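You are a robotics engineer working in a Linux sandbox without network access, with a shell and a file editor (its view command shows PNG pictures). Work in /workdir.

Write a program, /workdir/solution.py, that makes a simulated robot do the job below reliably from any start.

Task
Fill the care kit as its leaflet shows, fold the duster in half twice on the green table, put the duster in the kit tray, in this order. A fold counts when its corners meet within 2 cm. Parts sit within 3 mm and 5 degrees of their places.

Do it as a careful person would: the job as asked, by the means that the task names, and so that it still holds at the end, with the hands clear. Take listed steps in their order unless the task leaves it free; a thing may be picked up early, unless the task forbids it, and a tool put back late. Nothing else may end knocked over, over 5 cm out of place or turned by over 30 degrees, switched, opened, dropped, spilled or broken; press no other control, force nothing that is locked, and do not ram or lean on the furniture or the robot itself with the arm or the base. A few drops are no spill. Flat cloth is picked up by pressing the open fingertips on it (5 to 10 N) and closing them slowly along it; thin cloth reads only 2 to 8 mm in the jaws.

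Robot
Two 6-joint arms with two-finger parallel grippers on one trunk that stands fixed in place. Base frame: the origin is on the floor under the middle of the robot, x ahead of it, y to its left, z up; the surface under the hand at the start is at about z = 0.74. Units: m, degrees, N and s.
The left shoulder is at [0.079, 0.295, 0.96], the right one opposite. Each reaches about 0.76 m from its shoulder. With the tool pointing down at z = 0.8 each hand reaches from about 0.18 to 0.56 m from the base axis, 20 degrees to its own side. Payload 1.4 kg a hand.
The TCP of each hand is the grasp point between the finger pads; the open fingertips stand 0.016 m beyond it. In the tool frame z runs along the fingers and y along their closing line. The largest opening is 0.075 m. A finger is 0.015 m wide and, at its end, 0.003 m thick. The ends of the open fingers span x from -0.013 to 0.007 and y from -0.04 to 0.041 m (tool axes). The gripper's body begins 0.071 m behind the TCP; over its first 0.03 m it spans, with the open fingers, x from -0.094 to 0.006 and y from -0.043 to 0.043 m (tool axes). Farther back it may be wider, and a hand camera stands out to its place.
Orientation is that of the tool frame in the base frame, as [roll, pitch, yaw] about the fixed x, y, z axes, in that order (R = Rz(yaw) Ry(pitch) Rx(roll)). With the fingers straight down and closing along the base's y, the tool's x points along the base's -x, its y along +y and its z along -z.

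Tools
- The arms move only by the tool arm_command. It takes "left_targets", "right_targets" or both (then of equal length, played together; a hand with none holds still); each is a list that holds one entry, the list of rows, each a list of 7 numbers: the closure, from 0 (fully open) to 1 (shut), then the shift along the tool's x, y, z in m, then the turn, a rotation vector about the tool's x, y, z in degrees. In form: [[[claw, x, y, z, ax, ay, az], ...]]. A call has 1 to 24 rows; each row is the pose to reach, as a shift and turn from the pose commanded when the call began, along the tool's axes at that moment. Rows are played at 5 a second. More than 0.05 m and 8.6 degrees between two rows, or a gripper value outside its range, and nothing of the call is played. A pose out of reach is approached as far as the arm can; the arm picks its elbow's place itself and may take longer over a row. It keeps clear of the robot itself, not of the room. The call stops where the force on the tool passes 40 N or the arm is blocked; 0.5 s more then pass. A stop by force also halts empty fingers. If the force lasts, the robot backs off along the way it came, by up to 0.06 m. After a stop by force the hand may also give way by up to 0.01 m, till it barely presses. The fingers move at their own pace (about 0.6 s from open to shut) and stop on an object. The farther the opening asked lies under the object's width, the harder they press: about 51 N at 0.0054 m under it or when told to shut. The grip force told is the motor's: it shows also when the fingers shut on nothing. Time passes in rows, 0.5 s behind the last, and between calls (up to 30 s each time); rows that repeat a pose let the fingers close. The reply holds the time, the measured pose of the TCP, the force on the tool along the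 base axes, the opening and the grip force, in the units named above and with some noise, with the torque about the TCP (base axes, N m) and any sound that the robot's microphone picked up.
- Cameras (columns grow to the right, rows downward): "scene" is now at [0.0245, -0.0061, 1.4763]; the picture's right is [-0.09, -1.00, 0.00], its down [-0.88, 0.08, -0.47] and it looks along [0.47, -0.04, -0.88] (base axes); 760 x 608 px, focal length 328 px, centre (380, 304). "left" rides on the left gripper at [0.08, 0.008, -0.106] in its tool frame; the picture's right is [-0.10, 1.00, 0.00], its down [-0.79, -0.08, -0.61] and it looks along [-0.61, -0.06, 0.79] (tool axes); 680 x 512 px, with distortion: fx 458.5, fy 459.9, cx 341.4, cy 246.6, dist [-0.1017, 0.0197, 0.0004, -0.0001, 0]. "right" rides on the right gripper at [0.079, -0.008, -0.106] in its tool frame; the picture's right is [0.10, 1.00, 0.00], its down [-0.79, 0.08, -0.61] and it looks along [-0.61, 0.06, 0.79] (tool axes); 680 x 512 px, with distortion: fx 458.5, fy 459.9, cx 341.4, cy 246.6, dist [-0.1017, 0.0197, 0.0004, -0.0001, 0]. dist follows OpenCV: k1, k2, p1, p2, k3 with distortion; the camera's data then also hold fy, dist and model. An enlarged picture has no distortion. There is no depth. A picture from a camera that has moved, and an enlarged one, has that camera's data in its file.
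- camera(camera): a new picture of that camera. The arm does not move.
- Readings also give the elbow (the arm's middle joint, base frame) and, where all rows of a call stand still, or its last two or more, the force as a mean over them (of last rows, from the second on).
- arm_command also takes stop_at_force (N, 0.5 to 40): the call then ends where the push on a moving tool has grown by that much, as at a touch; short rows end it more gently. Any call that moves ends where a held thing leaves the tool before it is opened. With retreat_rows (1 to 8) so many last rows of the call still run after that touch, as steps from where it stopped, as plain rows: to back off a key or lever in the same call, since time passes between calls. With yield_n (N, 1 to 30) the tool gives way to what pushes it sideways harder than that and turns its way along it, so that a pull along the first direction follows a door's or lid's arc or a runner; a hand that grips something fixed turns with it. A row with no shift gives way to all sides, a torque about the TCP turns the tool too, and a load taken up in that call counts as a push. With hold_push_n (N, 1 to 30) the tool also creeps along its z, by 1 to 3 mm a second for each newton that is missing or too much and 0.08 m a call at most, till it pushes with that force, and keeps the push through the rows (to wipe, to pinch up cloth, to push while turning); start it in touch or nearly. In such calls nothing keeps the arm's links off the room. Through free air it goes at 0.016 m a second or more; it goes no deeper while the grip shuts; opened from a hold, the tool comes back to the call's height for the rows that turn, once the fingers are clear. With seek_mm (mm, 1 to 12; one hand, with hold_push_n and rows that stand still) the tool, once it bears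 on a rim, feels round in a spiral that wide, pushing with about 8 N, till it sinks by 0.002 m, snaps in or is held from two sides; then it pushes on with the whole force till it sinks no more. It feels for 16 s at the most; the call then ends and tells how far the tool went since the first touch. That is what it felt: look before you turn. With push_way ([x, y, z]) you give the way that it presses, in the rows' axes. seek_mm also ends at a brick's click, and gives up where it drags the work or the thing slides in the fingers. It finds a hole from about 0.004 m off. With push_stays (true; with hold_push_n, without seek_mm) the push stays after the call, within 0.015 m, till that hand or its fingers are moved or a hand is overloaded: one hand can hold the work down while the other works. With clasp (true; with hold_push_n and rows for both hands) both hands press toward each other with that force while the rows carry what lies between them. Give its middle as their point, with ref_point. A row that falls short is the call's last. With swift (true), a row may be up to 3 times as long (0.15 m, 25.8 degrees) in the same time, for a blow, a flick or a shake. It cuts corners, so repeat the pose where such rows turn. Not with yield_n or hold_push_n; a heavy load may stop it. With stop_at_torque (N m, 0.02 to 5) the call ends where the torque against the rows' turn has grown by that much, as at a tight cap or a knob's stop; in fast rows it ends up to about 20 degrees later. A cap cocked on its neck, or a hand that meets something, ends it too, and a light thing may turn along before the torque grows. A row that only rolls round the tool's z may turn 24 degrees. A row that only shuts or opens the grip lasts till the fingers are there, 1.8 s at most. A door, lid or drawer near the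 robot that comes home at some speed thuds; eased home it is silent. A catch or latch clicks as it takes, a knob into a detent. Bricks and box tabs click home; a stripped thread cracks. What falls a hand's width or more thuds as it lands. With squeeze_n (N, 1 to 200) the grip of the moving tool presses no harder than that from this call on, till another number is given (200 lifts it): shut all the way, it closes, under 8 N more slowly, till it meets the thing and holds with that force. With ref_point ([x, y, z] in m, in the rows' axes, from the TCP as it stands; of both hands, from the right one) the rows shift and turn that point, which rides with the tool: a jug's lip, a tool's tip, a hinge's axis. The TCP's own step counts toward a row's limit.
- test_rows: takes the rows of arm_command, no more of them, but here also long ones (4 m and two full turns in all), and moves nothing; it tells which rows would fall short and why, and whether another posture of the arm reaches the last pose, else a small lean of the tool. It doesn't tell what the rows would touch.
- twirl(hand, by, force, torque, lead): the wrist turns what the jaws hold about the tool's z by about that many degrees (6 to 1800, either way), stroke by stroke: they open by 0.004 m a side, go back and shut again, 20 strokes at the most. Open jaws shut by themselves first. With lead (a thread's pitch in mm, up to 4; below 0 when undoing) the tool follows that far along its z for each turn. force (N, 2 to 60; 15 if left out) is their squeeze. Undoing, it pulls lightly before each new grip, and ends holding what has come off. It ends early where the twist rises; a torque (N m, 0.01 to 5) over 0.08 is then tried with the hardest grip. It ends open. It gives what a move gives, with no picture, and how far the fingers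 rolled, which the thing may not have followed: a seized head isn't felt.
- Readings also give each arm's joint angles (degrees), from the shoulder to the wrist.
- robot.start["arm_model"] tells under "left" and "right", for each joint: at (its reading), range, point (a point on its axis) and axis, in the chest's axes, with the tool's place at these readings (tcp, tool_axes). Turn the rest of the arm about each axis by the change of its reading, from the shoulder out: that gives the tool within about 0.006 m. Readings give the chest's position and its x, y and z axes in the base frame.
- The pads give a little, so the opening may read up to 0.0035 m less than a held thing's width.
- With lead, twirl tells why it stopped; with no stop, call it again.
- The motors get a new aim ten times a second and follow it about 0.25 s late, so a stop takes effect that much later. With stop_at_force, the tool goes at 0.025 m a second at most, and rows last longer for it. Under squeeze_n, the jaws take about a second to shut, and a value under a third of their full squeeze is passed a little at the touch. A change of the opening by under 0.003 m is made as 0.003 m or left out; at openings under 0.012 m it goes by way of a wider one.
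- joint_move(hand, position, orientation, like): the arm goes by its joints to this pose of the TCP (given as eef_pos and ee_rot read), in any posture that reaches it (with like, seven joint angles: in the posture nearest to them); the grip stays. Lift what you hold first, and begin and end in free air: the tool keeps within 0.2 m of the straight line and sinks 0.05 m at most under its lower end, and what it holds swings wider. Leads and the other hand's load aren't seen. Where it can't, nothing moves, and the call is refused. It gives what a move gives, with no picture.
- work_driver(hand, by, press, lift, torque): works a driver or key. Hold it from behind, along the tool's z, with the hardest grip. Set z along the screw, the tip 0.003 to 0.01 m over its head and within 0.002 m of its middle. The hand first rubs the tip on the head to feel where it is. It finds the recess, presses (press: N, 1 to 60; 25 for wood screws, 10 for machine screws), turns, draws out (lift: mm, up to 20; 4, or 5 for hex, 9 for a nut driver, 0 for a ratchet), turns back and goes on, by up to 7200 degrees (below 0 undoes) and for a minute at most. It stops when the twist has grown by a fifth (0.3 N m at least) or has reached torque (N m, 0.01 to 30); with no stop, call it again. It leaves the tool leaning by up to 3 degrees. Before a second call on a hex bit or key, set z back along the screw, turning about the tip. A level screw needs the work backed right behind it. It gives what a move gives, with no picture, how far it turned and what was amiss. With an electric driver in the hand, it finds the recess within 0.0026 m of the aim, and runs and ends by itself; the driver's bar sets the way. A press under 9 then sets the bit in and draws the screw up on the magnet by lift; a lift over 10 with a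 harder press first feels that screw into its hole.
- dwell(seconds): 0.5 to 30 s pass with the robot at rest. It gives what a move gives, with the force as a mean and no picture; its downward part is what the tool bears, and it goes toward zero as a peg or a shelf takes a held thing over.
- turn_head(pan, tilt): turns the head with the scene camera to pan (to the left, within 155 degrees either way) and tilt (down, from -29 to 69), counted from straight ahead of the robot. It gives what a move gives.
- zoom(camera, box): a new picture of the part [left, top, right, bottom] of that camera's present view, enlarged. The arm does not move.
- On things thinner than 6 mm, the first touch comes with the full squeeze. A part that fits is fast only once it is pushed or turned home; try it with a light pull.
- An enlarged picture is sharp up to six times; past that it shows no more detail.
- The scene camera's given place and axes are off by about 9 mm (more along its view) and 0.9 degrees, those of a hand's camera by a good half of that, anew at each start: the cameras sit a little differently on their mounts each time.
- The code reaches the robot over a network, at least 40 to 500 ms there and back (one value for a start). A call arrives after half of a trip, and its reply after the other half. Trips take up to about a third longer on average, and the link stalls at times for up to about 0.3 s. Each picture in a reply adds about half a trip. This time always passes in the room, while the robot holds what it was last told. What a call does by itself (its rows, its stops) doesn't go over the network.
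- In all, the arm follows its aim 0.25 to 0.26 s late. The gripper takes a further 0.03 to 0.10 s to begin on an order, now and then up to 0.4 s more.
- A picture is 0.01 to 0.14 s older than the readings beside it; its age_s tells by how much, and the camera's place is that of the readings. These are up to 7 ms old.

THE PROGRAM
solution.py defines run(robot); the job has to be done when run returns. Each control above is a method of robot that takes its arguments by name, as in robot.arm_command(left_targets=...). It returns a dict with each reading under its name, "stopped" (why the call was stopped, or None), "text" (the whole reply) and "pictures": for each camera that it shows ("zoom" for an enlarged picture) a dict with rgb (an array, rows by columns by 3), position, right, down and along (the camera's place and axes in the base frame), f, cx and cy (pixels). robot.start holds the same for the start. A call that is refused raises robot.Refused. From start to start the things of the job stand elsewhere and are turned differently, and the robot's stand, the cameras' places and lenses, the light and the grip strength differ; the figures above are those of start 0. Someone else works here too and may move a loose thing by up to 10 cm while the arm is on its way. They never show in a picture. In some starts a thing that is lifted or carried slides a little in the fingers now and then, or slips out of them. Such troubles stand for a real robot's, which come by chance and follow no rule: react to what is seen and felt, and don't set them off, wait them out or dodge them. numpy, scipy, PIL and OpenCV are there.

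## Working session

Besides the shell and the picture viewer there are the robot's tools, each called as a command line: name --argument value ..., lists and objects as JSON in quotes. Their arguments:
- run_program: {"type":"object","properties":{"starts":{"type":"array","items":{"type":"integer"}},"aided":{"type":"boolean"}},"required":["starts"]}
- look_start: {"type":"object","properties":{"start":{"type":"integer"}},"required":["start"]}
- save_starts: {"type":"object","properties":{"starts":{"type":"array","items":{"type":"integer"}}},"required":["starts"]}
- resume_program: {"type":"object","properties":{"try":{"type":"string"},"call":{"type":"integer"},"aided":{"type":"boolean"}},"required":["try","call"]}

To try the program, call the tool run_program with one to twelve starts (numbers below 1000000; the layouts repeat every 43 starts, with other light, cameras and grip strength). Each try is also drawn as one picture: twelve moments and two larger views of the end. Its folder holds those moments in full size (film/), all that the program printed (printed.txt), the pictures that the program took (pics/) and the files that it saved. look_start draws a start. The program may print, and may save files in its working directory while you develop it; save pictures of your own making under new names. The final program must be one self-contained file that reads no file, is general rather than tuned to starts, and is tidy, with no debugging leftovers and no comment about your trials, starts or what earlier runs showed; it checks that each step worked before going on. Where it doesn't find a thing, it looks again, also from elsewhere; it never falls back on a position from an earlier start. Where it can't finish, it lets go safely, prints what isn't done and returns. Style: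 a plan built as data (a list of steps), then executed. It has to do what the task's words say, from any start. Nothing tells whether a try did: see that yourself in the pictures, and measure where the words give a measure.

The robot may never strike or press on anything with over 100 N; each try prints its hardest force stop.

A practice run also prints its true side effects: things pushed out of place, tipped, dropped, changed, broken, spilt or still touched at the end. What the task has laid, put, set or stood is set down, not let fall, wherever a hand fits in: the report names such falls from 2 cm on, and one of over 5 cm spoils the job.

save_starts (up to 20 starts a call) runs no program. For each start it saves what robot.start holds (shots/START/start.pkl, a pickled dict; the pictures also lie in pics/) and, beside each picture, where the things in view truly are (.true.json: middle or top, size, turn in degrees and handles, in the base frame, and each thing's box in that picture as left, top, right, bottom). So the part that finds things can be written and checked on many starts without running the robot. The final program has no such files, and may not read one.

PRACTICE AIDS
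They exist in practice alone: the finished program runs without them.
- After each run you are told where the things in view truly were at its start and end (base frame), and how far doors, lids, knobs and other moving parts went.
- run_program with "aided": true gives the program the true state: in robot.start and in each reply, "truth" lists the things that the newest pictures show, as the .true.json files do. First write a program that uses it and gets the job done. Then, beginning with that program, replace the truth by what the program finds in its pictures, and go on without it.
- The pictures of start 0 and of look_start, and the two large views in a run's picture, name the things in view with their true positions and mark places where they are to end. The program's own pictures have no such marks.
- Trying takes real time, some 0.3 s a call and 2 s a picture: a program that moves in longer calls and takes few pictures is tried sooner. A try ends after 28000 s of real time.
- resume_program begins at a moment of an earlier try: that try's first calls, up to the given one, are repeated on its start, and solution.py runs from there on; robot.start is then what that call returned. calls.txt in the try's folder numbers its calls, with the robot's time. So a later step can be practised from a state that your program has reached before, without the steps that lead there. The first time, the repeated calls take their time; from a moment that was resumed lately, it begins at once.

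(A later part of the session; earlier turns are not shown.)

```bash
cd /workdir; for s in 0 8 30 11 14 33; do echo "== $s"; grep "^PART\|Trying\|down\|seek\|sits.*\[\|Trouble\|Error\|FAILED\|real" runs/062_start$s/log.txt | cut -c1-110 | tr '\n' '|' | sed 's/|PART/\nPART/g; s/  */ /g'; echo; done
```

```text
== 0
PART polish tin 3 0| sits polish tin [-11.1, 4.8, 0.0]| down [-0.8, 0.9, -10.0] [ 0.6 -0.6 1.3] None| sits polish tin [0.9, -1.4, 0.0]
PART oil bottle 57 14| down [-0.1, -0.0, -12.5] [ 0.7 -0.7 0.6] None| sits oil bottle [-0.9, -0.9, 0.0]
PART buffing brush 109 28| learn left FAILED False| down [-0.2, 0.3, -10.4] [-0.5 -0.1 1. ] stopped in row 5 (right hand): the force on the tool changed by as | sits buffing brush [-0.3, 0.9, 0.0]
PART dark filler stick 164 42| learn left FAILED False| learn left FAILED False| down [-0.2, 0.6, -11.4] [-3.5 1.3 1.2] None| sits dark filler stick [0.0, 0.2, 0.0]
PART light filler stick 218 56| learn right FAILED False| down [1.4, 0.3, -10.7] [-0.4 -0.4 1.9] None| sits light filler stick [1.2, -0.3, 0.0]|real 445|
== 8
PART polish tin 3 0| sits polish tin [-10.9, 5.1, 0.0]|Trying again: the polish tin is no longer where it was.| sits polish tin [-10.9, 5.2, 0.0]| learn left FAILED False| learn left FAILED False| down [0.4, -0.0, 0.5] [ 4.7 0.4 -1.9] stopped in row 3 (right hand): the force on the tool changed by as mu| seek [-0.6, 4.1, -11.2] [-3.7 -1.4 5.4] None| sits polish tin [0.3, 2.2, 0.0]
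PART oil bottle 72 21| learn left FAILED False| learn left FAILED False| down [0.5, -0.2, -11.8] [-1.9 0.1 0.2] None| sits oil bottle [-2.0, 0.2, 0.0]
PART buffing brush 125 35| learn left FAILED False| learn left FAILED False| down [0.6, 0.0, -11.7] [-1.9 0.6 0.9] None| sits buffing brush [0.4, 1.4, 0.0]
PART dark filler stick 176 49| down [0.4, -0.6, -11.3] [-1.3 1. 2. ] None| sits dark filler stick [-0.4, 1.0, 0.0]
PART light filler stick 228 63| learn right FAILED False| down [-0.0, 0.5, -10.3] [-2.4 0.7 0.2] None| sits light filler stick [0.2, -0.2, 0.0]|real 544|
== 30
PART polish tin 3 0| sits polish tin [-7.4, 2.8, 0.0]| learn left FAILED False| down [-1.0, -0.2, -10.5] [3.7 1.9 2.1] stopped in row 5 (right hand): the force on the tool changed by as mu| sits polish tin [2.9, 0.2, 0.0]
PART oil bottle 55 14| down [-0.1, 1.0, -12.1] [-0.4 1. 0.1] None| sits oil bottle [1.9, -1.6, 0.0]
PART buffing brush 109 28| down [-0.6, -0.0, -9.1] [-0.9 -0.1 0.9] None| sits buffing brush [1.4, 1.6, 0.0]
PART dark filler stick 162 42| down [0.6, -0.3, 1.4] [ 3. -0.8 2.1] stopped in row 3 (right hand): the force on the tool changed by as mu| seek [0.8, 5.3, -0.6] [-5.9 -1.9 6.2] None|Trying again: the dark filler stick did not go into its hole.| down [-1.0, -0.2, -10.0] [-0.3 0.2 0.3] None| sits dark filler stick [2.0, 0.3, 0.0]
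PART light filler stick 259 66| down [0.1, -0.0, 0.6] [ 3.7 -1.3 2.8] stopped in row 4 (right hand): the force on the tool changed by as mu| seek [-0.6, 3.1, -0.7] [-4.5 -2.1 5.6] None|Trying again: the light filler stick did not go into its hole.| learn right FAILED False|Trying again: the kit tray is no longer where it was.| learn right FAILED False|Trying again: the kit tray is no longer where it was.| learn right FAILED False|Trying again: the kit tray is no longer where it was.|Trying again: the right hand was stopped: stopped in row 11 (right hand): the held thing left the tool; the co| raise Trouble(f"the {part.name} is not in its hole")|<run_path>.Trouble: the light filler stick is not in its hole|real 804|
== 11
PART polish tin 3 0| sits polish tin [-12.5, 7.6, 0.0]| down [-0.1, 0.1, -10.3] [-0.1 -0.3 3. ] None| sits polish tin [1.1, -0.9, 0.0]
PART oil bottle 34 11| down [1.5, -0.6, -7.7] [ 1. -0.3 1.6] None| sits oil bottle [3.1, -1.1, 0.0]
PART buffing brush 88 25| learn left FAILED False| down [-0.9, -0.0, -0.7] [-5.4 1.3 0.8] stopped in row 4 (right hand): the force on the tool changed by as | seek [-2.7, 2.0, -13.5] [ 4.4 -2.6 8.7] None| sits buffing brush [0.7, -1.0, 0.0]
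PART dark filler stick 143 39| down [-0.5, 0.3, -1.8] [-1.9 0.2 -0.7] stopped in row 3 (right hand): the force on the tool changed by as m| seek [-2.5, -1.9, -12.6] [ 6.6 -2. 4.2] None| raise Trouble(f"the {wanted.name} was not found standing on the table")|<run_path>.Trouble: the dark filler stick was not found standing on the table|real 458|
== 14
PART polish tin 3 0| sits polish tin [-13.1, 3.9, 0.0]| down [-2.2, -0.8, -3.4] [ 7.8 1.8 -1. ] stopped in row 3 (right hand): the force on the tool changed by as | seek [-3.3, -2.4, -10.7] [6. 2.5 4.6] None| sits polish tin [0.1, -1.6, 0.0]
PART oil bottle 58 14| down [-0.3, 0.0, -10.3] [1.8 1.3 0.8] None| sits oil bottle [1.4, -1.5, 0.0]
PART buffing brush 113 28| down [0.1, -0.1, -8.1] [-3.8 0. -0.2] stopped in row 6 (right hand): the force on the tool changed by as m| sits buffing brush [0.0, -1.8, 0.0]
PART dark filler stick 165 42| learn left FAILED False| learn left FAILED False| down [-0.3, -0.5, -6.5] [ 6.3 1.9 -0.5] stopped in row 4 (right hand): the force on the tool changed by as | sits dark filler stick [-1.8, 0.3, 0.0]
PART light filler stick 221 56| learn right FAILED False|Trying again: the kit tray is no longer where it was.| learn right FAILED False|Trying again: the kit tray is no longer where it was.| learn right FAILED False|Trying again: the kit tray is no longer where it was.| learn right FAILED False|Trying again: the kit tray is no longer where it was.| learn right FAILED False|Trying again: the kit tray is no longer where it was.| raise Trouble(f"the {arm.name} hand was stopped: {cell.stopped}")|<run_path>.Trouble: the right hand was stopped: stopped in row 2 (right hand): the force on the tool passed it|real 670|
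== 33
PART polish tin 3 0| sits polish tin [-13.0, 6.0, 0.0]| learn left FAILED False| down [1.3, -0.3, -10.1] [-5.4 -0.6 0.9] stopped in row 5 (right hand): the force on the tool changed by as | sits polish tin [2.2, 0.9, 0.0]
PART oil bottle 55 14| down [0.6, -0.3, -7.7] [-0.1 0.4 -0.4] None| sits oil bottle [2.3, -0.3, 0.0]
PART buffing brush 109 28| learn right FAILED False|Trying again: the kit tray is no longer where it was.| down [0.5, -0.0, -0.3] [ 0.1 0.1 -0.7] stopped in row 2 (right hand): the force on the tool changed by as m| seek [2.2, 4.9, -13.2] [-8.6 -3.2 8.7] None| sits buffing brush [0.6, 1.8, 0.0]
PART dark filler stick 200 51| down [0.0, -0.3, 0.3] [-2.8 0.4 -1. ] stopped in row 2 (right hand): the force on the tool changed by as mu| seek [1.7, -5.0, -11.5] [2.4 0.4 1.6] stopped in row 3 (right hand): it sank and bears again, or is held fro| sits dark filler stick [-1.2, 1.3, 0.0]
PART light filler stick 255 65| learn right FAILED False|Trying again: the kit tray is no longer where it was.| learn right FAILED False|Trying again: the kit tray is no longer where it was.| learn right FAILED False|Trying again: the kit tray is no longer where it was.| learn right FAILED False|Trying again: the kit tray is no longer where it was.| learn right FAILED False|Trying again: the kit tray is no longer where it was.| raise Trouble(f"the {part.name} is not in its hole")|<run_path>.Trouble: the light filler stick is not in its hole|real 754|
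```

```bash
cd /workdir && ls src dev && wc -l src/*.py && cat src/a_head.py src/b_geom.py src/c_view.py
```

```text
dev:
base.py
cal
camx.pkl
d060.pkl
devx.py
e1.py
e2.py
e3.py
e4.py
e5.py
ka.py
kb.py
kin0.py
lib.py
mont.py
pick.py
poses.pkl
queue.json
rep.py
t1.py
t10.py
t11.py
t12.py
t13.py
t14.py
t15.py
t16.py
t2.py
t20.py
t21.py
t22.py
t23.py
t24.py
t25.py
t3.py
t30.py
t31.py
t32.py
t33.py
t4.py
t40.py
t41.py
t42.py
t43.py
t44.py
t45.py
t46.py
t47.py
t5.py
t6.py
t7.py
t8.py
t9.py
tab.pkl
vis.py
x0.npy
x1.py
x10.py
x11.py
x12.py
x13.py
x14.py
x15.py
x16.py
x17.py
x18.py
x19.py
x2.py
x20.py
x21.py
x22.py
x23.py
x3.py
x4.py
x5.py
x6.py
x7.py
x8.py
x9.py
xc.py
xd.py
xe.py
xf.py
xg.py
xh.py
xi.py
xj.py
xk.py
xl.py
y1.py
ya.py
yb.py
yc.py
yd.py
ye.py
yf.py
yg.py
yh.py
yi.py
yj.py
yk.py
yl.py
ym.py
yn.py
yo.py
yp.py
yq.py
yr.py
ys.py

src:
a_head.py
b_geom.py
c_view.py
d_things.py
d_tray.py
e_arm.py
g_cell.py
h_kit.py
   10 src/a_head.py
  124 src/b_geom.py
  143 src/c_view.py
  148 src/d_things.py
  125 src/d_tray.py
  282 src/e_arm.py
  170 src/g_cell.py
  234 src/h_kit.py
 1236 total
"""Fill the care kit as its leaflet shows, fold the duster twice and lay it in the kit tray."""
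import re
from collections import namedtuple
from types import SimpleNamespace

import cv2
import numpy as np
from scipy import ndimage
from scipy.spatial.transform import Rotation

# ---------------------------------------------------------------- geometry

UP = np.array([0.0, 0.0, 1.0])
TABLE_Z = 0.74


def unit(v):
    v = np.asarray(v, float)
    return v / np.maximum(np.linalg.norm(v, axis=-1, keepdims=True), 1e-12)


def norm(v):
    return np.linalg.norm(v, axis=-1)


def at_height(p, z):
    return np.array([p[0], p[1], z])


def flat(v):
    return at_height(v, 0.0)


def bearing(v):
    return np.degrees(np.arctan2(v[1], v[0]))


def turned(rotvec):
    return cv2.Rodrigues(np.asarray(rotvec, float))[0]


def about_z(degrees):
    return turned(UP * np.radians(degrees))


def rotvec_of(matrix):
    return Rotation.from_matrix(matrix).as_rotvec()


def segment(a, b, n):
    """Points along a straight edge, with their tangents."""
    a, b = np.asarray(a, float), np.asarray(b, float)
    return a + (b - a) * (np.arange(n)[:, None] + 0.5) / n, np.tile(unit(b - a), (n, 1))


def arc(centre, radius, n, start=0.0, end=2 * np.pi, axes=np.eye(3)):
    """Points along a circular edge, with their tangents."""
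    a = (start + (np.arange(n) + 0.5) / n * (end - start))[:, None]
    return (centre + radius * (np.cos(a) * axes[0] + np.sin(a) * axes[1]),
            np.cos(a) * axes[1] - np.sin(a) * axes[0])


def joined(edges):
    return np.vstack([e[0] for e in edges]), np.vstack([e[1] for e in edges])


def slopes(function, x, steps):
    """How a function changes along each of the steps, as columns."""
    value = function(x)
    return np.stack([(function(x + step * 1e-3) - value) / 1e-3 for step in steps], 1)


def solve(residuals, x, mean, spread, scale, rounds=4):
    """Robust Gauss-Newton fit of x under a Gaussian prior, given as deviations or as a covariance.

    Returns x and its covariance.
    """
    root = np.diag(spread) if np.ndim(spread) == 1 else np.linalg.cholesky(spread)
    x, firmness = np.array(x, float), np.eye(len(x))
    for _ in range(rounds):
        r = residuals(x)
        if not len(r):
            break
        jacobian = slopes(residuals, x, root.T)
        weighted = jacobian.T / (scale ** 2 + r ** 2)
        firmness = weighted @ jacobian + np.eye(len(x))
        x -= root @ np.linalg.solve(firmness, weighted @ r + np.linalg.solve(root, x - mean))
    return x, root @ np.linalg.solve(firmness, root.T)


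class Pose(namedtuple("Pose", "at axes")):
    """A place and an attitude; the columns of `axes` are the frame's x, y and z."""

    def shifted(self, by):
        return Pose(self.at + by, self.axes)

    def raised_to(self, z):
        return Pose(at_height(self.at, max(z, self.at[2])), self.axes)

    def outward(self, points):
        return self.at + np.asarray(points) @ self.axes.T

    def inward(self, points):
        return (np.asarray(points) - self.at) @ self.axes

    def own(self, other):
        """Another pose, told in this one's frame."""
        return Pose(self.inward(other.at), self.axes.T @ other.axes)

    def carrying(self, other):
        """A pose that is told in this one's frame, in the base frame."""
        return Pose(self.outward(other.at), self.axes @ other.axes)

    def turned_about(self, point, turn):
        return Pose(point + turn @ (self.at - point), turn @ self.axes)

    def toward(self, other, share):
        return Pose(self.at + (other.at - self.at) * share,
                    self.axes @ turned(rotvec_of(self.axes.T @ other.axes) * share))

    def gap(self, other):
        """The shift and the rotation vector that lead to the other pose, in this one's axes."""
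        return np.r_[self.inward(other.at), rotvec_of(self.axes.T @ other.axes)]


def attitude(heading, lean):
    """The tool pointing down, its tip leaning toward the heading, its closing line level."""
    return about_z(heading) @ turned([0.0, np.radians(180 - lean), 0.0])


def placing(tool_point, at, axes):
    """The pose that brings a point of the tool to a place."""
    return Pose(at - axes @ tool_point, axes)

# ---------------------------------------------------------------- pictures

class View:
    """A picture and its camera. The columns of `axes` are right, down and along.

    `tones` holds log brightness and the log ratios of red and of blue to green, less the colour cast.
    """

    def __init__(self, picture, cast=None):
        cast = (0.0, 0.0) if cast is None else cast
        self.rgb = np.asarray(picture["rgb"], np.float32)
        self.eye = np.array(picture["position"], float)
        self.axes = Rotation.from_matrix(np.array([picture[k] for k in ("right", "down", "along")]).T).as_matrix()
        self.focal = np.array([picture["f"], picture.get("fy", picture["f"])])
        self.centre = np.array([picture["cx"], picture["cy"]]) - 0.5
        self.lens = np.array(picture.get("dist", (0.0, 0.0)), float)[:2]
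        self.size = np.array(self.rgb.shape[1::-1])
        self.smooth = cv2.GaussianBlur(self.rgb, (0, 0), 0.9)
        red, green, blue = np.log(cv2.GaussianBlur(self.rgb, (0, 0), 1.2) + 8).transpose(2, 0, 1)
        self.tones = np.dstack([green, red - green - cast[0], blue - green - cast[1]]).astype(np.float32)

    def placed(self, eye, axes):
        view = object.__new__(View)
        view.__dict__.update(self.__dict__, eye=eye, axes=axes)
        return view

    def nudged(self, x):
        """The same picture, its camera shifted and turned along its own axes."""
        return self.placed(self.eye + self.axes @ x[:3], self.axes @ turned(x[3:6]))

    def bend(self, n):
        r2 = np.minimum((n * n).sum(-1, keepdims=True), 2.0)
        return 1 + self.lens[0] * r2 + self.lens[1] * r2 * r2

    def project(self, points):
        v = (np.asarray(points) - self.eye) @ self.axes
        n = v[..., :2] / np.maximum(v[..., 2:], 1e-3)
        return n * self.bend(n) * self.focal + self.centre

    def ray(self, pixels):
        n = seen = (np.asarray(pixels, float) - self.centre) / self.focal
        for _ in range(6):
            n = seen / self.bend(n)
        return np.concatenate([n, np.ones_like(n[..., :1])], -1) @ self.axes.T

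    def on_plane(self, pixels, z):
        ray = self.ray(pixels)
        return self.eye + ray * (z - self.eye[2]) / np.minimum(ray[..., 2:], -1e-3)

    def shows(self, pixels, margin=2):
        return ((pixels >= margin) & (pixels < self.size - 1 - margin)).all(-1)

    def pixels_per_mm(self, point):
        return self.focal[0] * 1e-3 / ((point - self.eye) @ self.axes[:, 2])

    def normals(self, points, tangents):
        """Where edge points appear, and the direction across the edge there."""
        pixels = self.project(points)
        along = unit(self.project(points + tangents * 1e-4) - pixels)
        return pixels, np.stack([-along[:, 1], along[:, 0]], 1)


def sample(image, pixels):
    """The image's values at a two-dimensional array of pixels."""
    pixels = np.clip(pixels, -1, 4000).astype(np.float32)
    parts = [cv2.remap(image, pixels[i:i + 30000], None, cv2.INTER_LINEAR, borderMode=cv2.BORDER_REPLICATE)
             for i in range(0, len(pixels), 30000)]
    return np.concatenate(parts).reshape(*pixels.shape[:2], -1)


def largest_patch(mask):
    count, labels, stats, _ = cv2.connectedComponentsWithStats(mask.astype(np.uint8))
    return labels == 1 + stats[1:, cv2.CC_STAT_AREA].argmax() if count > 1 else np.zeros(mask.shape, bool)


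def border(mask):
    """The pixels round a mask's largest patch, in order."""
    contours = cv2.findContours(mask.astype(np.uint8), cv2.RETR_EXTERNAL, cv2.CHAIN_APPROX_NONE)[0]
    return max(contours, key=cv2.contourArea)[:, 0].astype(float) if contours else np.zeros((0, 2))


Edges = namedtuple("Edges", "index pixels normals")


def find_edges(view, points, tangents, reach, image=None, free=None):
    """For each point of a model edge, the strongest edge in the picture within `reach` pixels across it."""
    image = view.smooth if image is None else image
    pixels, normals = view.normals(points, tangents)
    offsets = np.arange(-reach - 0.5, reach + 0.6, 0.5)
    profile = sample(image, pixels[:, None] + normals[:, None] * offsets[:, None])
    slope = norm(profile[:, 2:] - profile[:, :-2])
    peak = np.clip(slope.argmax(1), 1, slope.shape[1] - 2)
    before, top, after = (slope[np.arange(len(peak)), peak + k] for k in (-1, 0, 1))
    offset = offsets[peak + 1] + 0.25 * (before - after) / np.minimum(before - 2 * top + after, -1e-6)
    good = (top >= before) & (top >= after) & (top > 1.5) & view.shows(pixels, reach + 1)
    if free is not None:
        good &= sample(free, pixels[:, None])[:, 0, 0] > 0.5
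    return Edges(np.flatnonzero(good), (pixels + normals * offset[:, None])[good], normals[good])


def misfit(view, points, edges):
    """How many pixels the model's points lie off the edges found for them."""
    return ((view.project(points[edges.index]) - edges.pixels) * edges.normals).sum(1)


def edge_worth(view, image, pixels, normals, step, free=None):
    """Near 1 where the image has an edge across the normal, else near 0 or below."""
    along = normals[..., ::-1] * (1, -1)
    across, along = (norm(sample(image, pixels + way * step) - sample(image, pixels - way * step)) for way in (normals, along))
    worth = (across - along) / (across + along + 12) * view.shows(pixels)
    return worth if free is None else worth * sample(free, pixels)[..., 0]


def best_shift(view, points, tangents, reach, image, free=None):
    """The shift in pixels that lays a model's edges best on the picture's."""
    pixels, normals = view.normals(points, tangents)
    step = max(1.5, reach / 25)
    steps = np.arange(-reach, reach + 0.1, step)
    shifts = np.stack(np.meshgrid(steps, steps), -1).reshape(-1, 1, 2)
    worth = edge_worth(view, cv2.GaussianBlur(image, (0, 0), step / 1.5), pixels + shifts, normals, step, free)
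    return shifts[worth.sum(1).argmax(), 0]


def masked(view, free, points, margin):
    """The mask without the pixels that a convex thing covers."""
    hull, free = cv2.convexHull(np.round(np.clip(view.project(points), -9000, 9000)).astype(np.int32)), free.copy()
    cv2.fillConvexPoly(free, hull, 0.0)
    cv2.polylines(free, [hull], True, 0.0, 1 + int(2 * margin))
    return free


def fit_model(view, model, x, spread, reaches, free=None):
    """Lays the edges that `model` gives for x on the picture. Returns x and the share of the visible ones that match."""
    mean = np.array(x, float)
    for reach in reaches:
        found = find_edges(view, *model(x), reach, free=free)
        x = solve(lambda x: misfit(view, model(x)[0], found), x, mean, spread, reach / 3)[0]
    points = model(x)[0]
    pixels = view.project(points)
    visible = view.shows(pixels, 4) * (1 if free is None else sample(free, pixels[:, None])[:, 0, 0])
    near = max(1.2, 0.6 * view.pixels_per_mm(points.mean(0)))
    return x, (np.abs(misfit(view, points, found)) < near).sum() / max(visible.sum(), 0.35 * len(points))
```

```bash
cd /workdir && cat src/d_things.py src/d_tray.py
```

```text
# ---------------------------------------------------------------- table and duster

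TABLE_SIZE = np.array([0.616, 0.897])
TABLE_TONE = np.array([-0.12, -0.12])
DUSTER_SIDE = 0.323
DUSTER_Z = TABLE_Z + 0.001


def colour_cast(view):
    """The camera's colour cast, judged by the green table top, or None if too little of that shows."""
    pixels = np.stack(np.meshgrid(*(np.arange(0, n, 4) for n in view.size)), -1)
    level, red, blue = view.tones[::4, ::4].transpose(2, 0, 1)
    spot = view.on_plane(pixels, TABLE_Z)
    table = ((np.abs(spot[..., 0] - 0.53) < 0.3) & (np.abs(spot[..., 1]) < 0.55) & (level > 4.2)
             & (np.abs(red + blue + 0.26) < 0.09) & (np.abs(red - blue - 0.03) < 0.25))
    if table.sum() < 300:
        return None
    return np.array([np.median(red[table]), np.median(blue[table])]) - TABLE_TONE


def greenness(view):
    """About 1 on the green table, lit or in shadow, and 0 on everything else."""
    red, blue = view.tones[..., 1], view.tones[..., 2]
    return np.clip((-red - blue - 0.09) / 0.1, 0, 1) * np.clip((0.22 - red + blue) / 0.1, 0, 1)


def yellowness(view):
    """About 1 on the yellow duster and 0 on the table, the tray and the robot."""
    red, blue = view.tones[..., 1], view.tones[..., 2]
    return np.clip((-blue - 0.27) / 0.14, 0, 1) * np.clip((-red - blue - 0.27) / 0.1, 0, 1)


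def table_corners(place):
    signs = np.array([[-1, 1], [-1, -1], [1, -1], [1, 1]])
    corners = np.c_[signs * TABLE_SIZE / 2, np.zeros(4)] @ about_z(np.degrees(place[2])).T
    return corners + (place[0], place[1], TABLE_Z)


def table_edges(place, near_side=True):
    c = table_corners(place)
    return joined([segment(c[i], c[(i + 1) % 4], 80) for i in range(0 if near_side else 1, 4)])


def find_rectangle(view, mask, size, z, turns):
    """Middle and turn of the level rectangle that a mask of the picture fills best, roughly, or None."""
    cell, best = 0.005, (0.25, None)
    inner, outer = (np.round((size + grown) / cell / 2).astype(int) * 2 for grown in (0.0, 0.06))
    band = np.pad(np.pad(np.zeros(inner - 12), 6, constant_values=1), 6, constant_values=-1).astype(np.float32)
    grid = np.stack(np.meshgrid(np.arange(-0.1, 1.3, cell), np.arange(-0.9, 0.9, cell), [z], indexing="ij"), -1)[:, :, 0]
    for turn in range(-turns, turns + 1, 2):
        spots = grid @ about_z(turn).T
        score = cv2.matchTemplate(sample(mask, view.project(spots))[..., 0], band, cv2.TM_CCORR) / (band > 0).sum()
        if score.max() > best[0]:
            row, column = np.array(np.unravel_index(score.argmax(), score.shape)) + outer // 2
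            best = score.max(), np.r_[spots[row, column, :2], np.radians(turn)]
    return best[1]


def fit_table(wide, close, place):
    """Lays the table's rim on its pictures. Returns the table's place and the scene camera's mounting error.

    The robot's stand may hide the near side, so that side counts only at the end, and only where it agrees.
    """
    mean = np.r_[np.zeros(6), place]
    sigma = np.r_[0.005, 0.005, 0.009, [0.009] * 3, 0.1, 0.1, 0.1]
    x, green = mean, {id(view): greenness(view) for view in [wide] + close}
    for views, reach, near_side in (([wide], 9, False), ([wide], 4, False), (close, 6, False), (close, 3, False),
                                    (close, 5, True), (close, 3, True)):
        points, tangents = table_edges(x[6:], near_side)
        seen = []
        for view in views:
            edges = find_edges(view.nudged(x), points, tangents, reach, green[id(view)] * 100)
            sides = edges.pixels[:, None] + edges.normals[:, None] * np.array([-7, -4, 4, 7])[:, None]
            across = sample(green[id(view)], sides)[..., 0] if len(sides) else np.zeros((0, 4))
            clean = (across[:, :2].min(1) > 0.7) & (across[:, 2:].max(1) < 0.4)
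            seen.append((view, Edges(*(part[clean] for part in edges))))

        def residuals(x):
            points = table_edges(x[6:], near_side)[0]
            return np.concatenate([misfit(view.nudged(x), points, edges) for view, edges in seen])

        x = solve(residuals, x, mean, sigma, reach / 3)[0]
    return x[6:], x[:6], int((np.abs(residuals(x)) < 1).sum())


def duster_rim(view, z=DUSTER_Z):
    """The duster's outline on the table, anticlockwise with a point every 4 mm, or None."""
    mask = cv2.morphologyEx((yellowness(view) > 0.5).astype(np.uint8), cv2.MORPH_OPEN, np.ones((3, 3)))
    pixels = border(mask)
    if len(pixels) < 100:
        return None
    points = ndimage.gaussian_filter1d(view.on_plane(pixels, z), 2, axis=0, mode="wrap")
    way = np.r_[0, np.cumsum(norm(np.diff(points, axis=0)))]
    points = np.stack([np.interp(np.arange(0, way[-1], 0.004), way, c) for c in points.T], 1)
    tangents = unit(np.roll(points, -1, 0) - np.roll(points, 1, 0))
    edges = find_edges(view, points, tangents, 3)
    points[edges.index] = view.on_plane(edges.pixels, z)
    return points, tangents


def duster_corners(rim):
    """The four corners on an outline: near left, near right, far right, far left."""
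    points = rim[0]
    turn = (cv2.minAreaRect((points[:, :2] * 1000).astype(np.float32))[2] + 45) % 90 - 45
    corners = []
    for way in (135, 225, 315, 45):
        tip = (points @ about_z(turn + way)[:, 0]).argmax()
        sides = [points[(tip + sign * np.arange(2, 7)) % len(points), :2] for sign in (-1, 1)]
        normals = np.array([np.linalg.svd(side - side.mean(0))[2][1] for side in sides])
        offsets = [normal @ (side.mean(0) - points[tip, :2]) for normal, side in zip(normals, sides)]
        step = np.linalg.lstsq(normals, offsets, rcond=0.3)[0]
        corners.append(points[tip] + np.r_[step, 0.0] * (norm(step) < 0.006))
    return np.array(corners)


def fingertip_pixels(view, expected):
    """Where the two dark fingertips end in a picture that has the duster behind them, or None."""
    level, tips = view.smooth.max(2), []
    for column, row in expected.astype(int):
        left, top = max(column - 110, 0), max(row - 110, 0)
        window = level[top:row + 130, left:column + 110]
        dark, light = np.percentile(window, 3), np.median(window[:40])
        rows, columns = np.nonzero(largest_patch(window < (2 * dark + light) / 3))
        if light < 1.7 * dark or len(rows) < 500 or rows.min() < 5:
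            return None
        tips.append([left + columns[rows <= rows.min() + 4].mean(), top + rows.min() - 1.0])
    return np.array(tips)


def contrast(view):
    """The picture as colour more than brightness, so that shadows count for little."""
    return view.tones * np.float32([25, 150, 150])


def fit_edges(view, prior, edges, free, least=40):
    """The nudge that lays known edges on a picture and its covariance, or None if too few of them match."""
    colours, x = contrast(view), np.zeros(6)
    wander = view.focal[0] * np.sqrt(np.trace(prior[3:, 3:]) + np.trace(prior[:3, :3]) / 0.3 ** 2)
    x[3:5] = best_shift(view, *edges, np.clip(3 * wander, 30, 90), colours, free)[::-1] * (1, -1) / view.focal
    for reach in [r for r in (20, 13) if r < 2 * wander] + [9, 6, 4, 3]:
        found = find_edges(view.nudged(x), *edges, reach, colours if reach > 4 else None, free)
        x, spread = solve(lambda x: misfit(view.nudged(x), edges[0], found), x, np.zeros(6), prior, reach / 3)
    matching = (np.abs(misfit(view.nudged(x), edges[0], found)) < 1.4).sum()
    print('   match', matching, len(found.index)) #D
    if matching < max(least, 0.6 * len(found.index)):
        return None
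    return x, np.linalg.inv((np.linalg.inv(spread) + 7 * np.linalg.inv(prior)) / 8)

# ---------------------------------------------------------------- the tray and the parts

TRAY_SIZE = np.array([0.316, 0.236])
TRAY_FLOOR, BLOCK_TOP, WALL_TOP = 0.745, 0.757, 0.766
BLOCK_FRONT, HOLES_X, WALL, HOLE_DEPTH = 0.07, 0.114, 0.006, BLOCK_TOP - TRAY_FLOOR

# drums: radius, bottom and top of the cylinders that make a part; rings: radius and height of the lines round it;
# hole: its y in the tray and its radius; tips: heights for the fingertips; redness: log red to green of its top.
Part = namedtuple("Part", "name drums rings hole tips redness")
TIN = Part("polish tin", ((0.0276, 0.0, 0.0205), (0.028, 0.0205, 0.0282)), ((0.0276, 0.002), (0.028, 0.0205)),
           (0.0812, 0.0292), (0.014,), (-9, 9))
BOTTLE = Part("oil bottle", ((0.017, 0.0, 0.05), (0.011, 0.0636, 0.078)), ((0.017, 0.0), (0.017, 0.0125), (0.017, 0.0425)),
              (0.0217, 0.0188), (0.032, 0.024), (-9, 0.25))
BRUSH = Part("buffing brush", ((0.02, 0.0, 0.02), (0.0185, 0.0216, 0.038)), ((0.02, 0.0), (0.0177, 0.0216)),
             (-0.0299, 0.0217), (0.012,), (-9, 0.3))
DARK_STICK = Part("dark filler stick", ((0.0095, 0.0, 0.05),), ((0.0095, 0.0),), (-0.0696, 0.0112), (0.028, 0.037), (0.28, 9))
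LIGHT_STICK = DARK_STICK._replace(name="light filler stick", hole=(-0.0994, 0.0112), redness=(-0.15, 0.28))
PARTS = TIN, BOTTLE, BRUSH, DARK_STICK, LIGHT_STICK


def standing(at):
    return Pose(np.asarray(at, float), np.eye(3))


def level_pose(place):
    return Pose(at_height(place, 0.0), about_z(np.degrees(place[2])))


def hole_floor(tray, part):
    return level_pose(tray).outward([HOLES_X, part.hole[0], TRAY_FLOOR])


def tray_edges(tray):
    """The edges of the tray that show from above: the block's top with its holes, and the walls' tops."""
    x, y = TRAY_SIZE / 2
    edges = [arc(np.array([HOLES_X, part.hole[0], BLOCK_TOP]), part.hole[1], 14 + int(part.hole[1] * 1000)) for part in PARTS]
    edges += [segment((front, -y + WALL, BLOCK_TOP), (front, y - WALL, BLOCK_TOP), 30) for front in (x, BLOCK_FRONT)]
    edges += [segment((-x + WALL, -y + WALL, WALL_TOP), (-x + WALL, y - WALL, WALL_TOP), 20)]
    for side in (-1, 1):
        edges += [segment((BLOCK_FRONT + 0.01, side * y, BLOCK_TOP), (x, side * y, BLOCK_TOP), 12),
                  segment((-x + WALL, side * (y - WALL), WALL_TOP), (BLOCK_FRONT, side * (y - WALL), WALL_TOP), 20)]
    points, tangents = joined(edges)
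    return level_pose(tray).outward(points), tangents @ level_pose(tray).axes.T


def fit_tray(view, tray, free):
    """The tray's place, fitted from a rough one, or None if it is not there."""
    points, tangents = tray_edges(tray)
    middle = points.mean(0)
    shift = best_shift(view, points, tangents, 25 * view.pixels_per_mm(middle), view.smooth, free)
    tray = tray + flat(view.on_plane(view.project(middle) + shift, middle[2]) - middle)
    tray, share = fit_model(view, tray_edges, tray, [0.02, 0.02, 0.1], (9, 6, 4, 3, 2), free)
    return tray if share > 0.6 else None


def part_points(part, pose):
    return pose.outward(np.vstack([arc(UP * z, radius, 16)[0] for radius, low, high in part.drums
                                   for z in np.linspace(low, high, 4)]))


def sunk(part):
    """What shows of a part that sits in its hole."""
    return part._replace(drums=tuple((radius, max(low, HOLE_DEPTH), high) for radius, low, high in part.drums),
                         rings=tuple(ring for ring in part.rings if ring[1] > HOLE_DEPTH))


def outline(part, pose, eye):
    """The edges of a part as an eye above it sees them: its sides, the near half of its rings, and its top."""
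    local = pose.inward(eye)
    toward = np.arctan2(local[1], local[0])
    half = np.arccos(min(part.drums[0][0] / max(norm(local[:2]), 1e-6), 0.9))
    edges = [arc(UP * z, radius, 7 + int(radius * 500), toward - 0.85 * half, toward + 0.85 * half) for radius, z in part.rings]
    for radius, low, high in part.drums:
        for angle in (toward - half, toward + half):
            side = radius * np.array([np.cos(angle), np.sin(angle), 0.0])
            edges.append(segment(side + UP * low, side + UP * high, 2 + int((high - low) * 300)))
    points, tangents = joined(edges + [arc(UP * high, radius, 12 + int(radius * 800))])
    return pose.outward(points), tangents @ pose.axes.T


def find_part(view, part, spots, free):
    """Where a part stands, on or near one of the spots, or None."""
    high = part.drums[-1][2]
    tops = view.project(spots + UP * high)[:, None]
    redness, green = sample(view.tones, tops)[:, 0, 1], sample(greenness(view), tops)[:, 0, 0]
    spots = spots[view.shows(tops[:, 0], -15) & (green < 0.8) & (redness > part.redness[0]) & (redness < part.redness[1])]
    tiles, best = np.unique(spots // (0.05, 0.05, 0.003), axis=0, return_inverse=True)[1].ravel(), (0.0, None)
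    for tile in set(tiles):
        group = spots[tiles == tile]
        middle = group.mean(0)
        points, tangents = outline(part, standing(middle), view.eye)
        step = max(1.5, 1.3 * view.pixels_per_mm(middle))
        pixels, normals = view.project(points + (group - middle)[:, None]), view.normals(points, tangents)[1]
        worth = edge_worth(view, view.smooth, pixels, normals, step, free).mean(1)
        if worth.max() > best[0]:
            best = worth.max(), group[worth.argmax()]
    if best[1] is None:
        return None
    z = best[1][2]
    place, share = fit_model(view, lambda xy: outline(part, standing(at_height(xy, z)), view.eye), best[1][:2],
                             [0.01, 0.01], (2 + 2 * view.pixels_per_mm(best[1]), 3, 2), free)
    print('   find', part.name, mm(place), round(share, 2), round(best[0], 2)) #D
    return at_height(place, z) if share > 0.5 and best[0] > 0.3 else None


def spots_round(middle, half_x, half_y, pitch=0.002):
    return middle + np.stack(np.meshgrid(np.arange(-half_x, half_x, pitch), np.arange(-half_y, half_y, pitch), [0.0]), -1).reshape(-1, 3)


def leaflet_end(view, table):
    """How far to the left the leaflet stands."""
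    spots = at_height(table, TABLE_Z) + np.c_[np.full(150, 0.14), np.linspace(-0.15, 0.3, 150), np.zeros(150)]
    green = sample(greenness(view), view.project(spots)[:, None])[:, 0, 0] > 0.5
    return spots[(ndimage.minimum_filter1d(green, 3)).argmax() if green.any() else -1, 1]


def gap_to_drum(points, radius, top):
    aside, above = norm(points[:, :2]) - radius, points[:, 2] - top
    return np.where((aside > 0) & (above > 0), np.hypot(aside, above), np.maximum(aside, above))


def gap_to_box(points, low, high):
    outside = np.maximum(np.asarray(low) - points, points - high)
    return norm(np.maximum(outside, 0)) + np.minimum(outside.max(1), 0)
```

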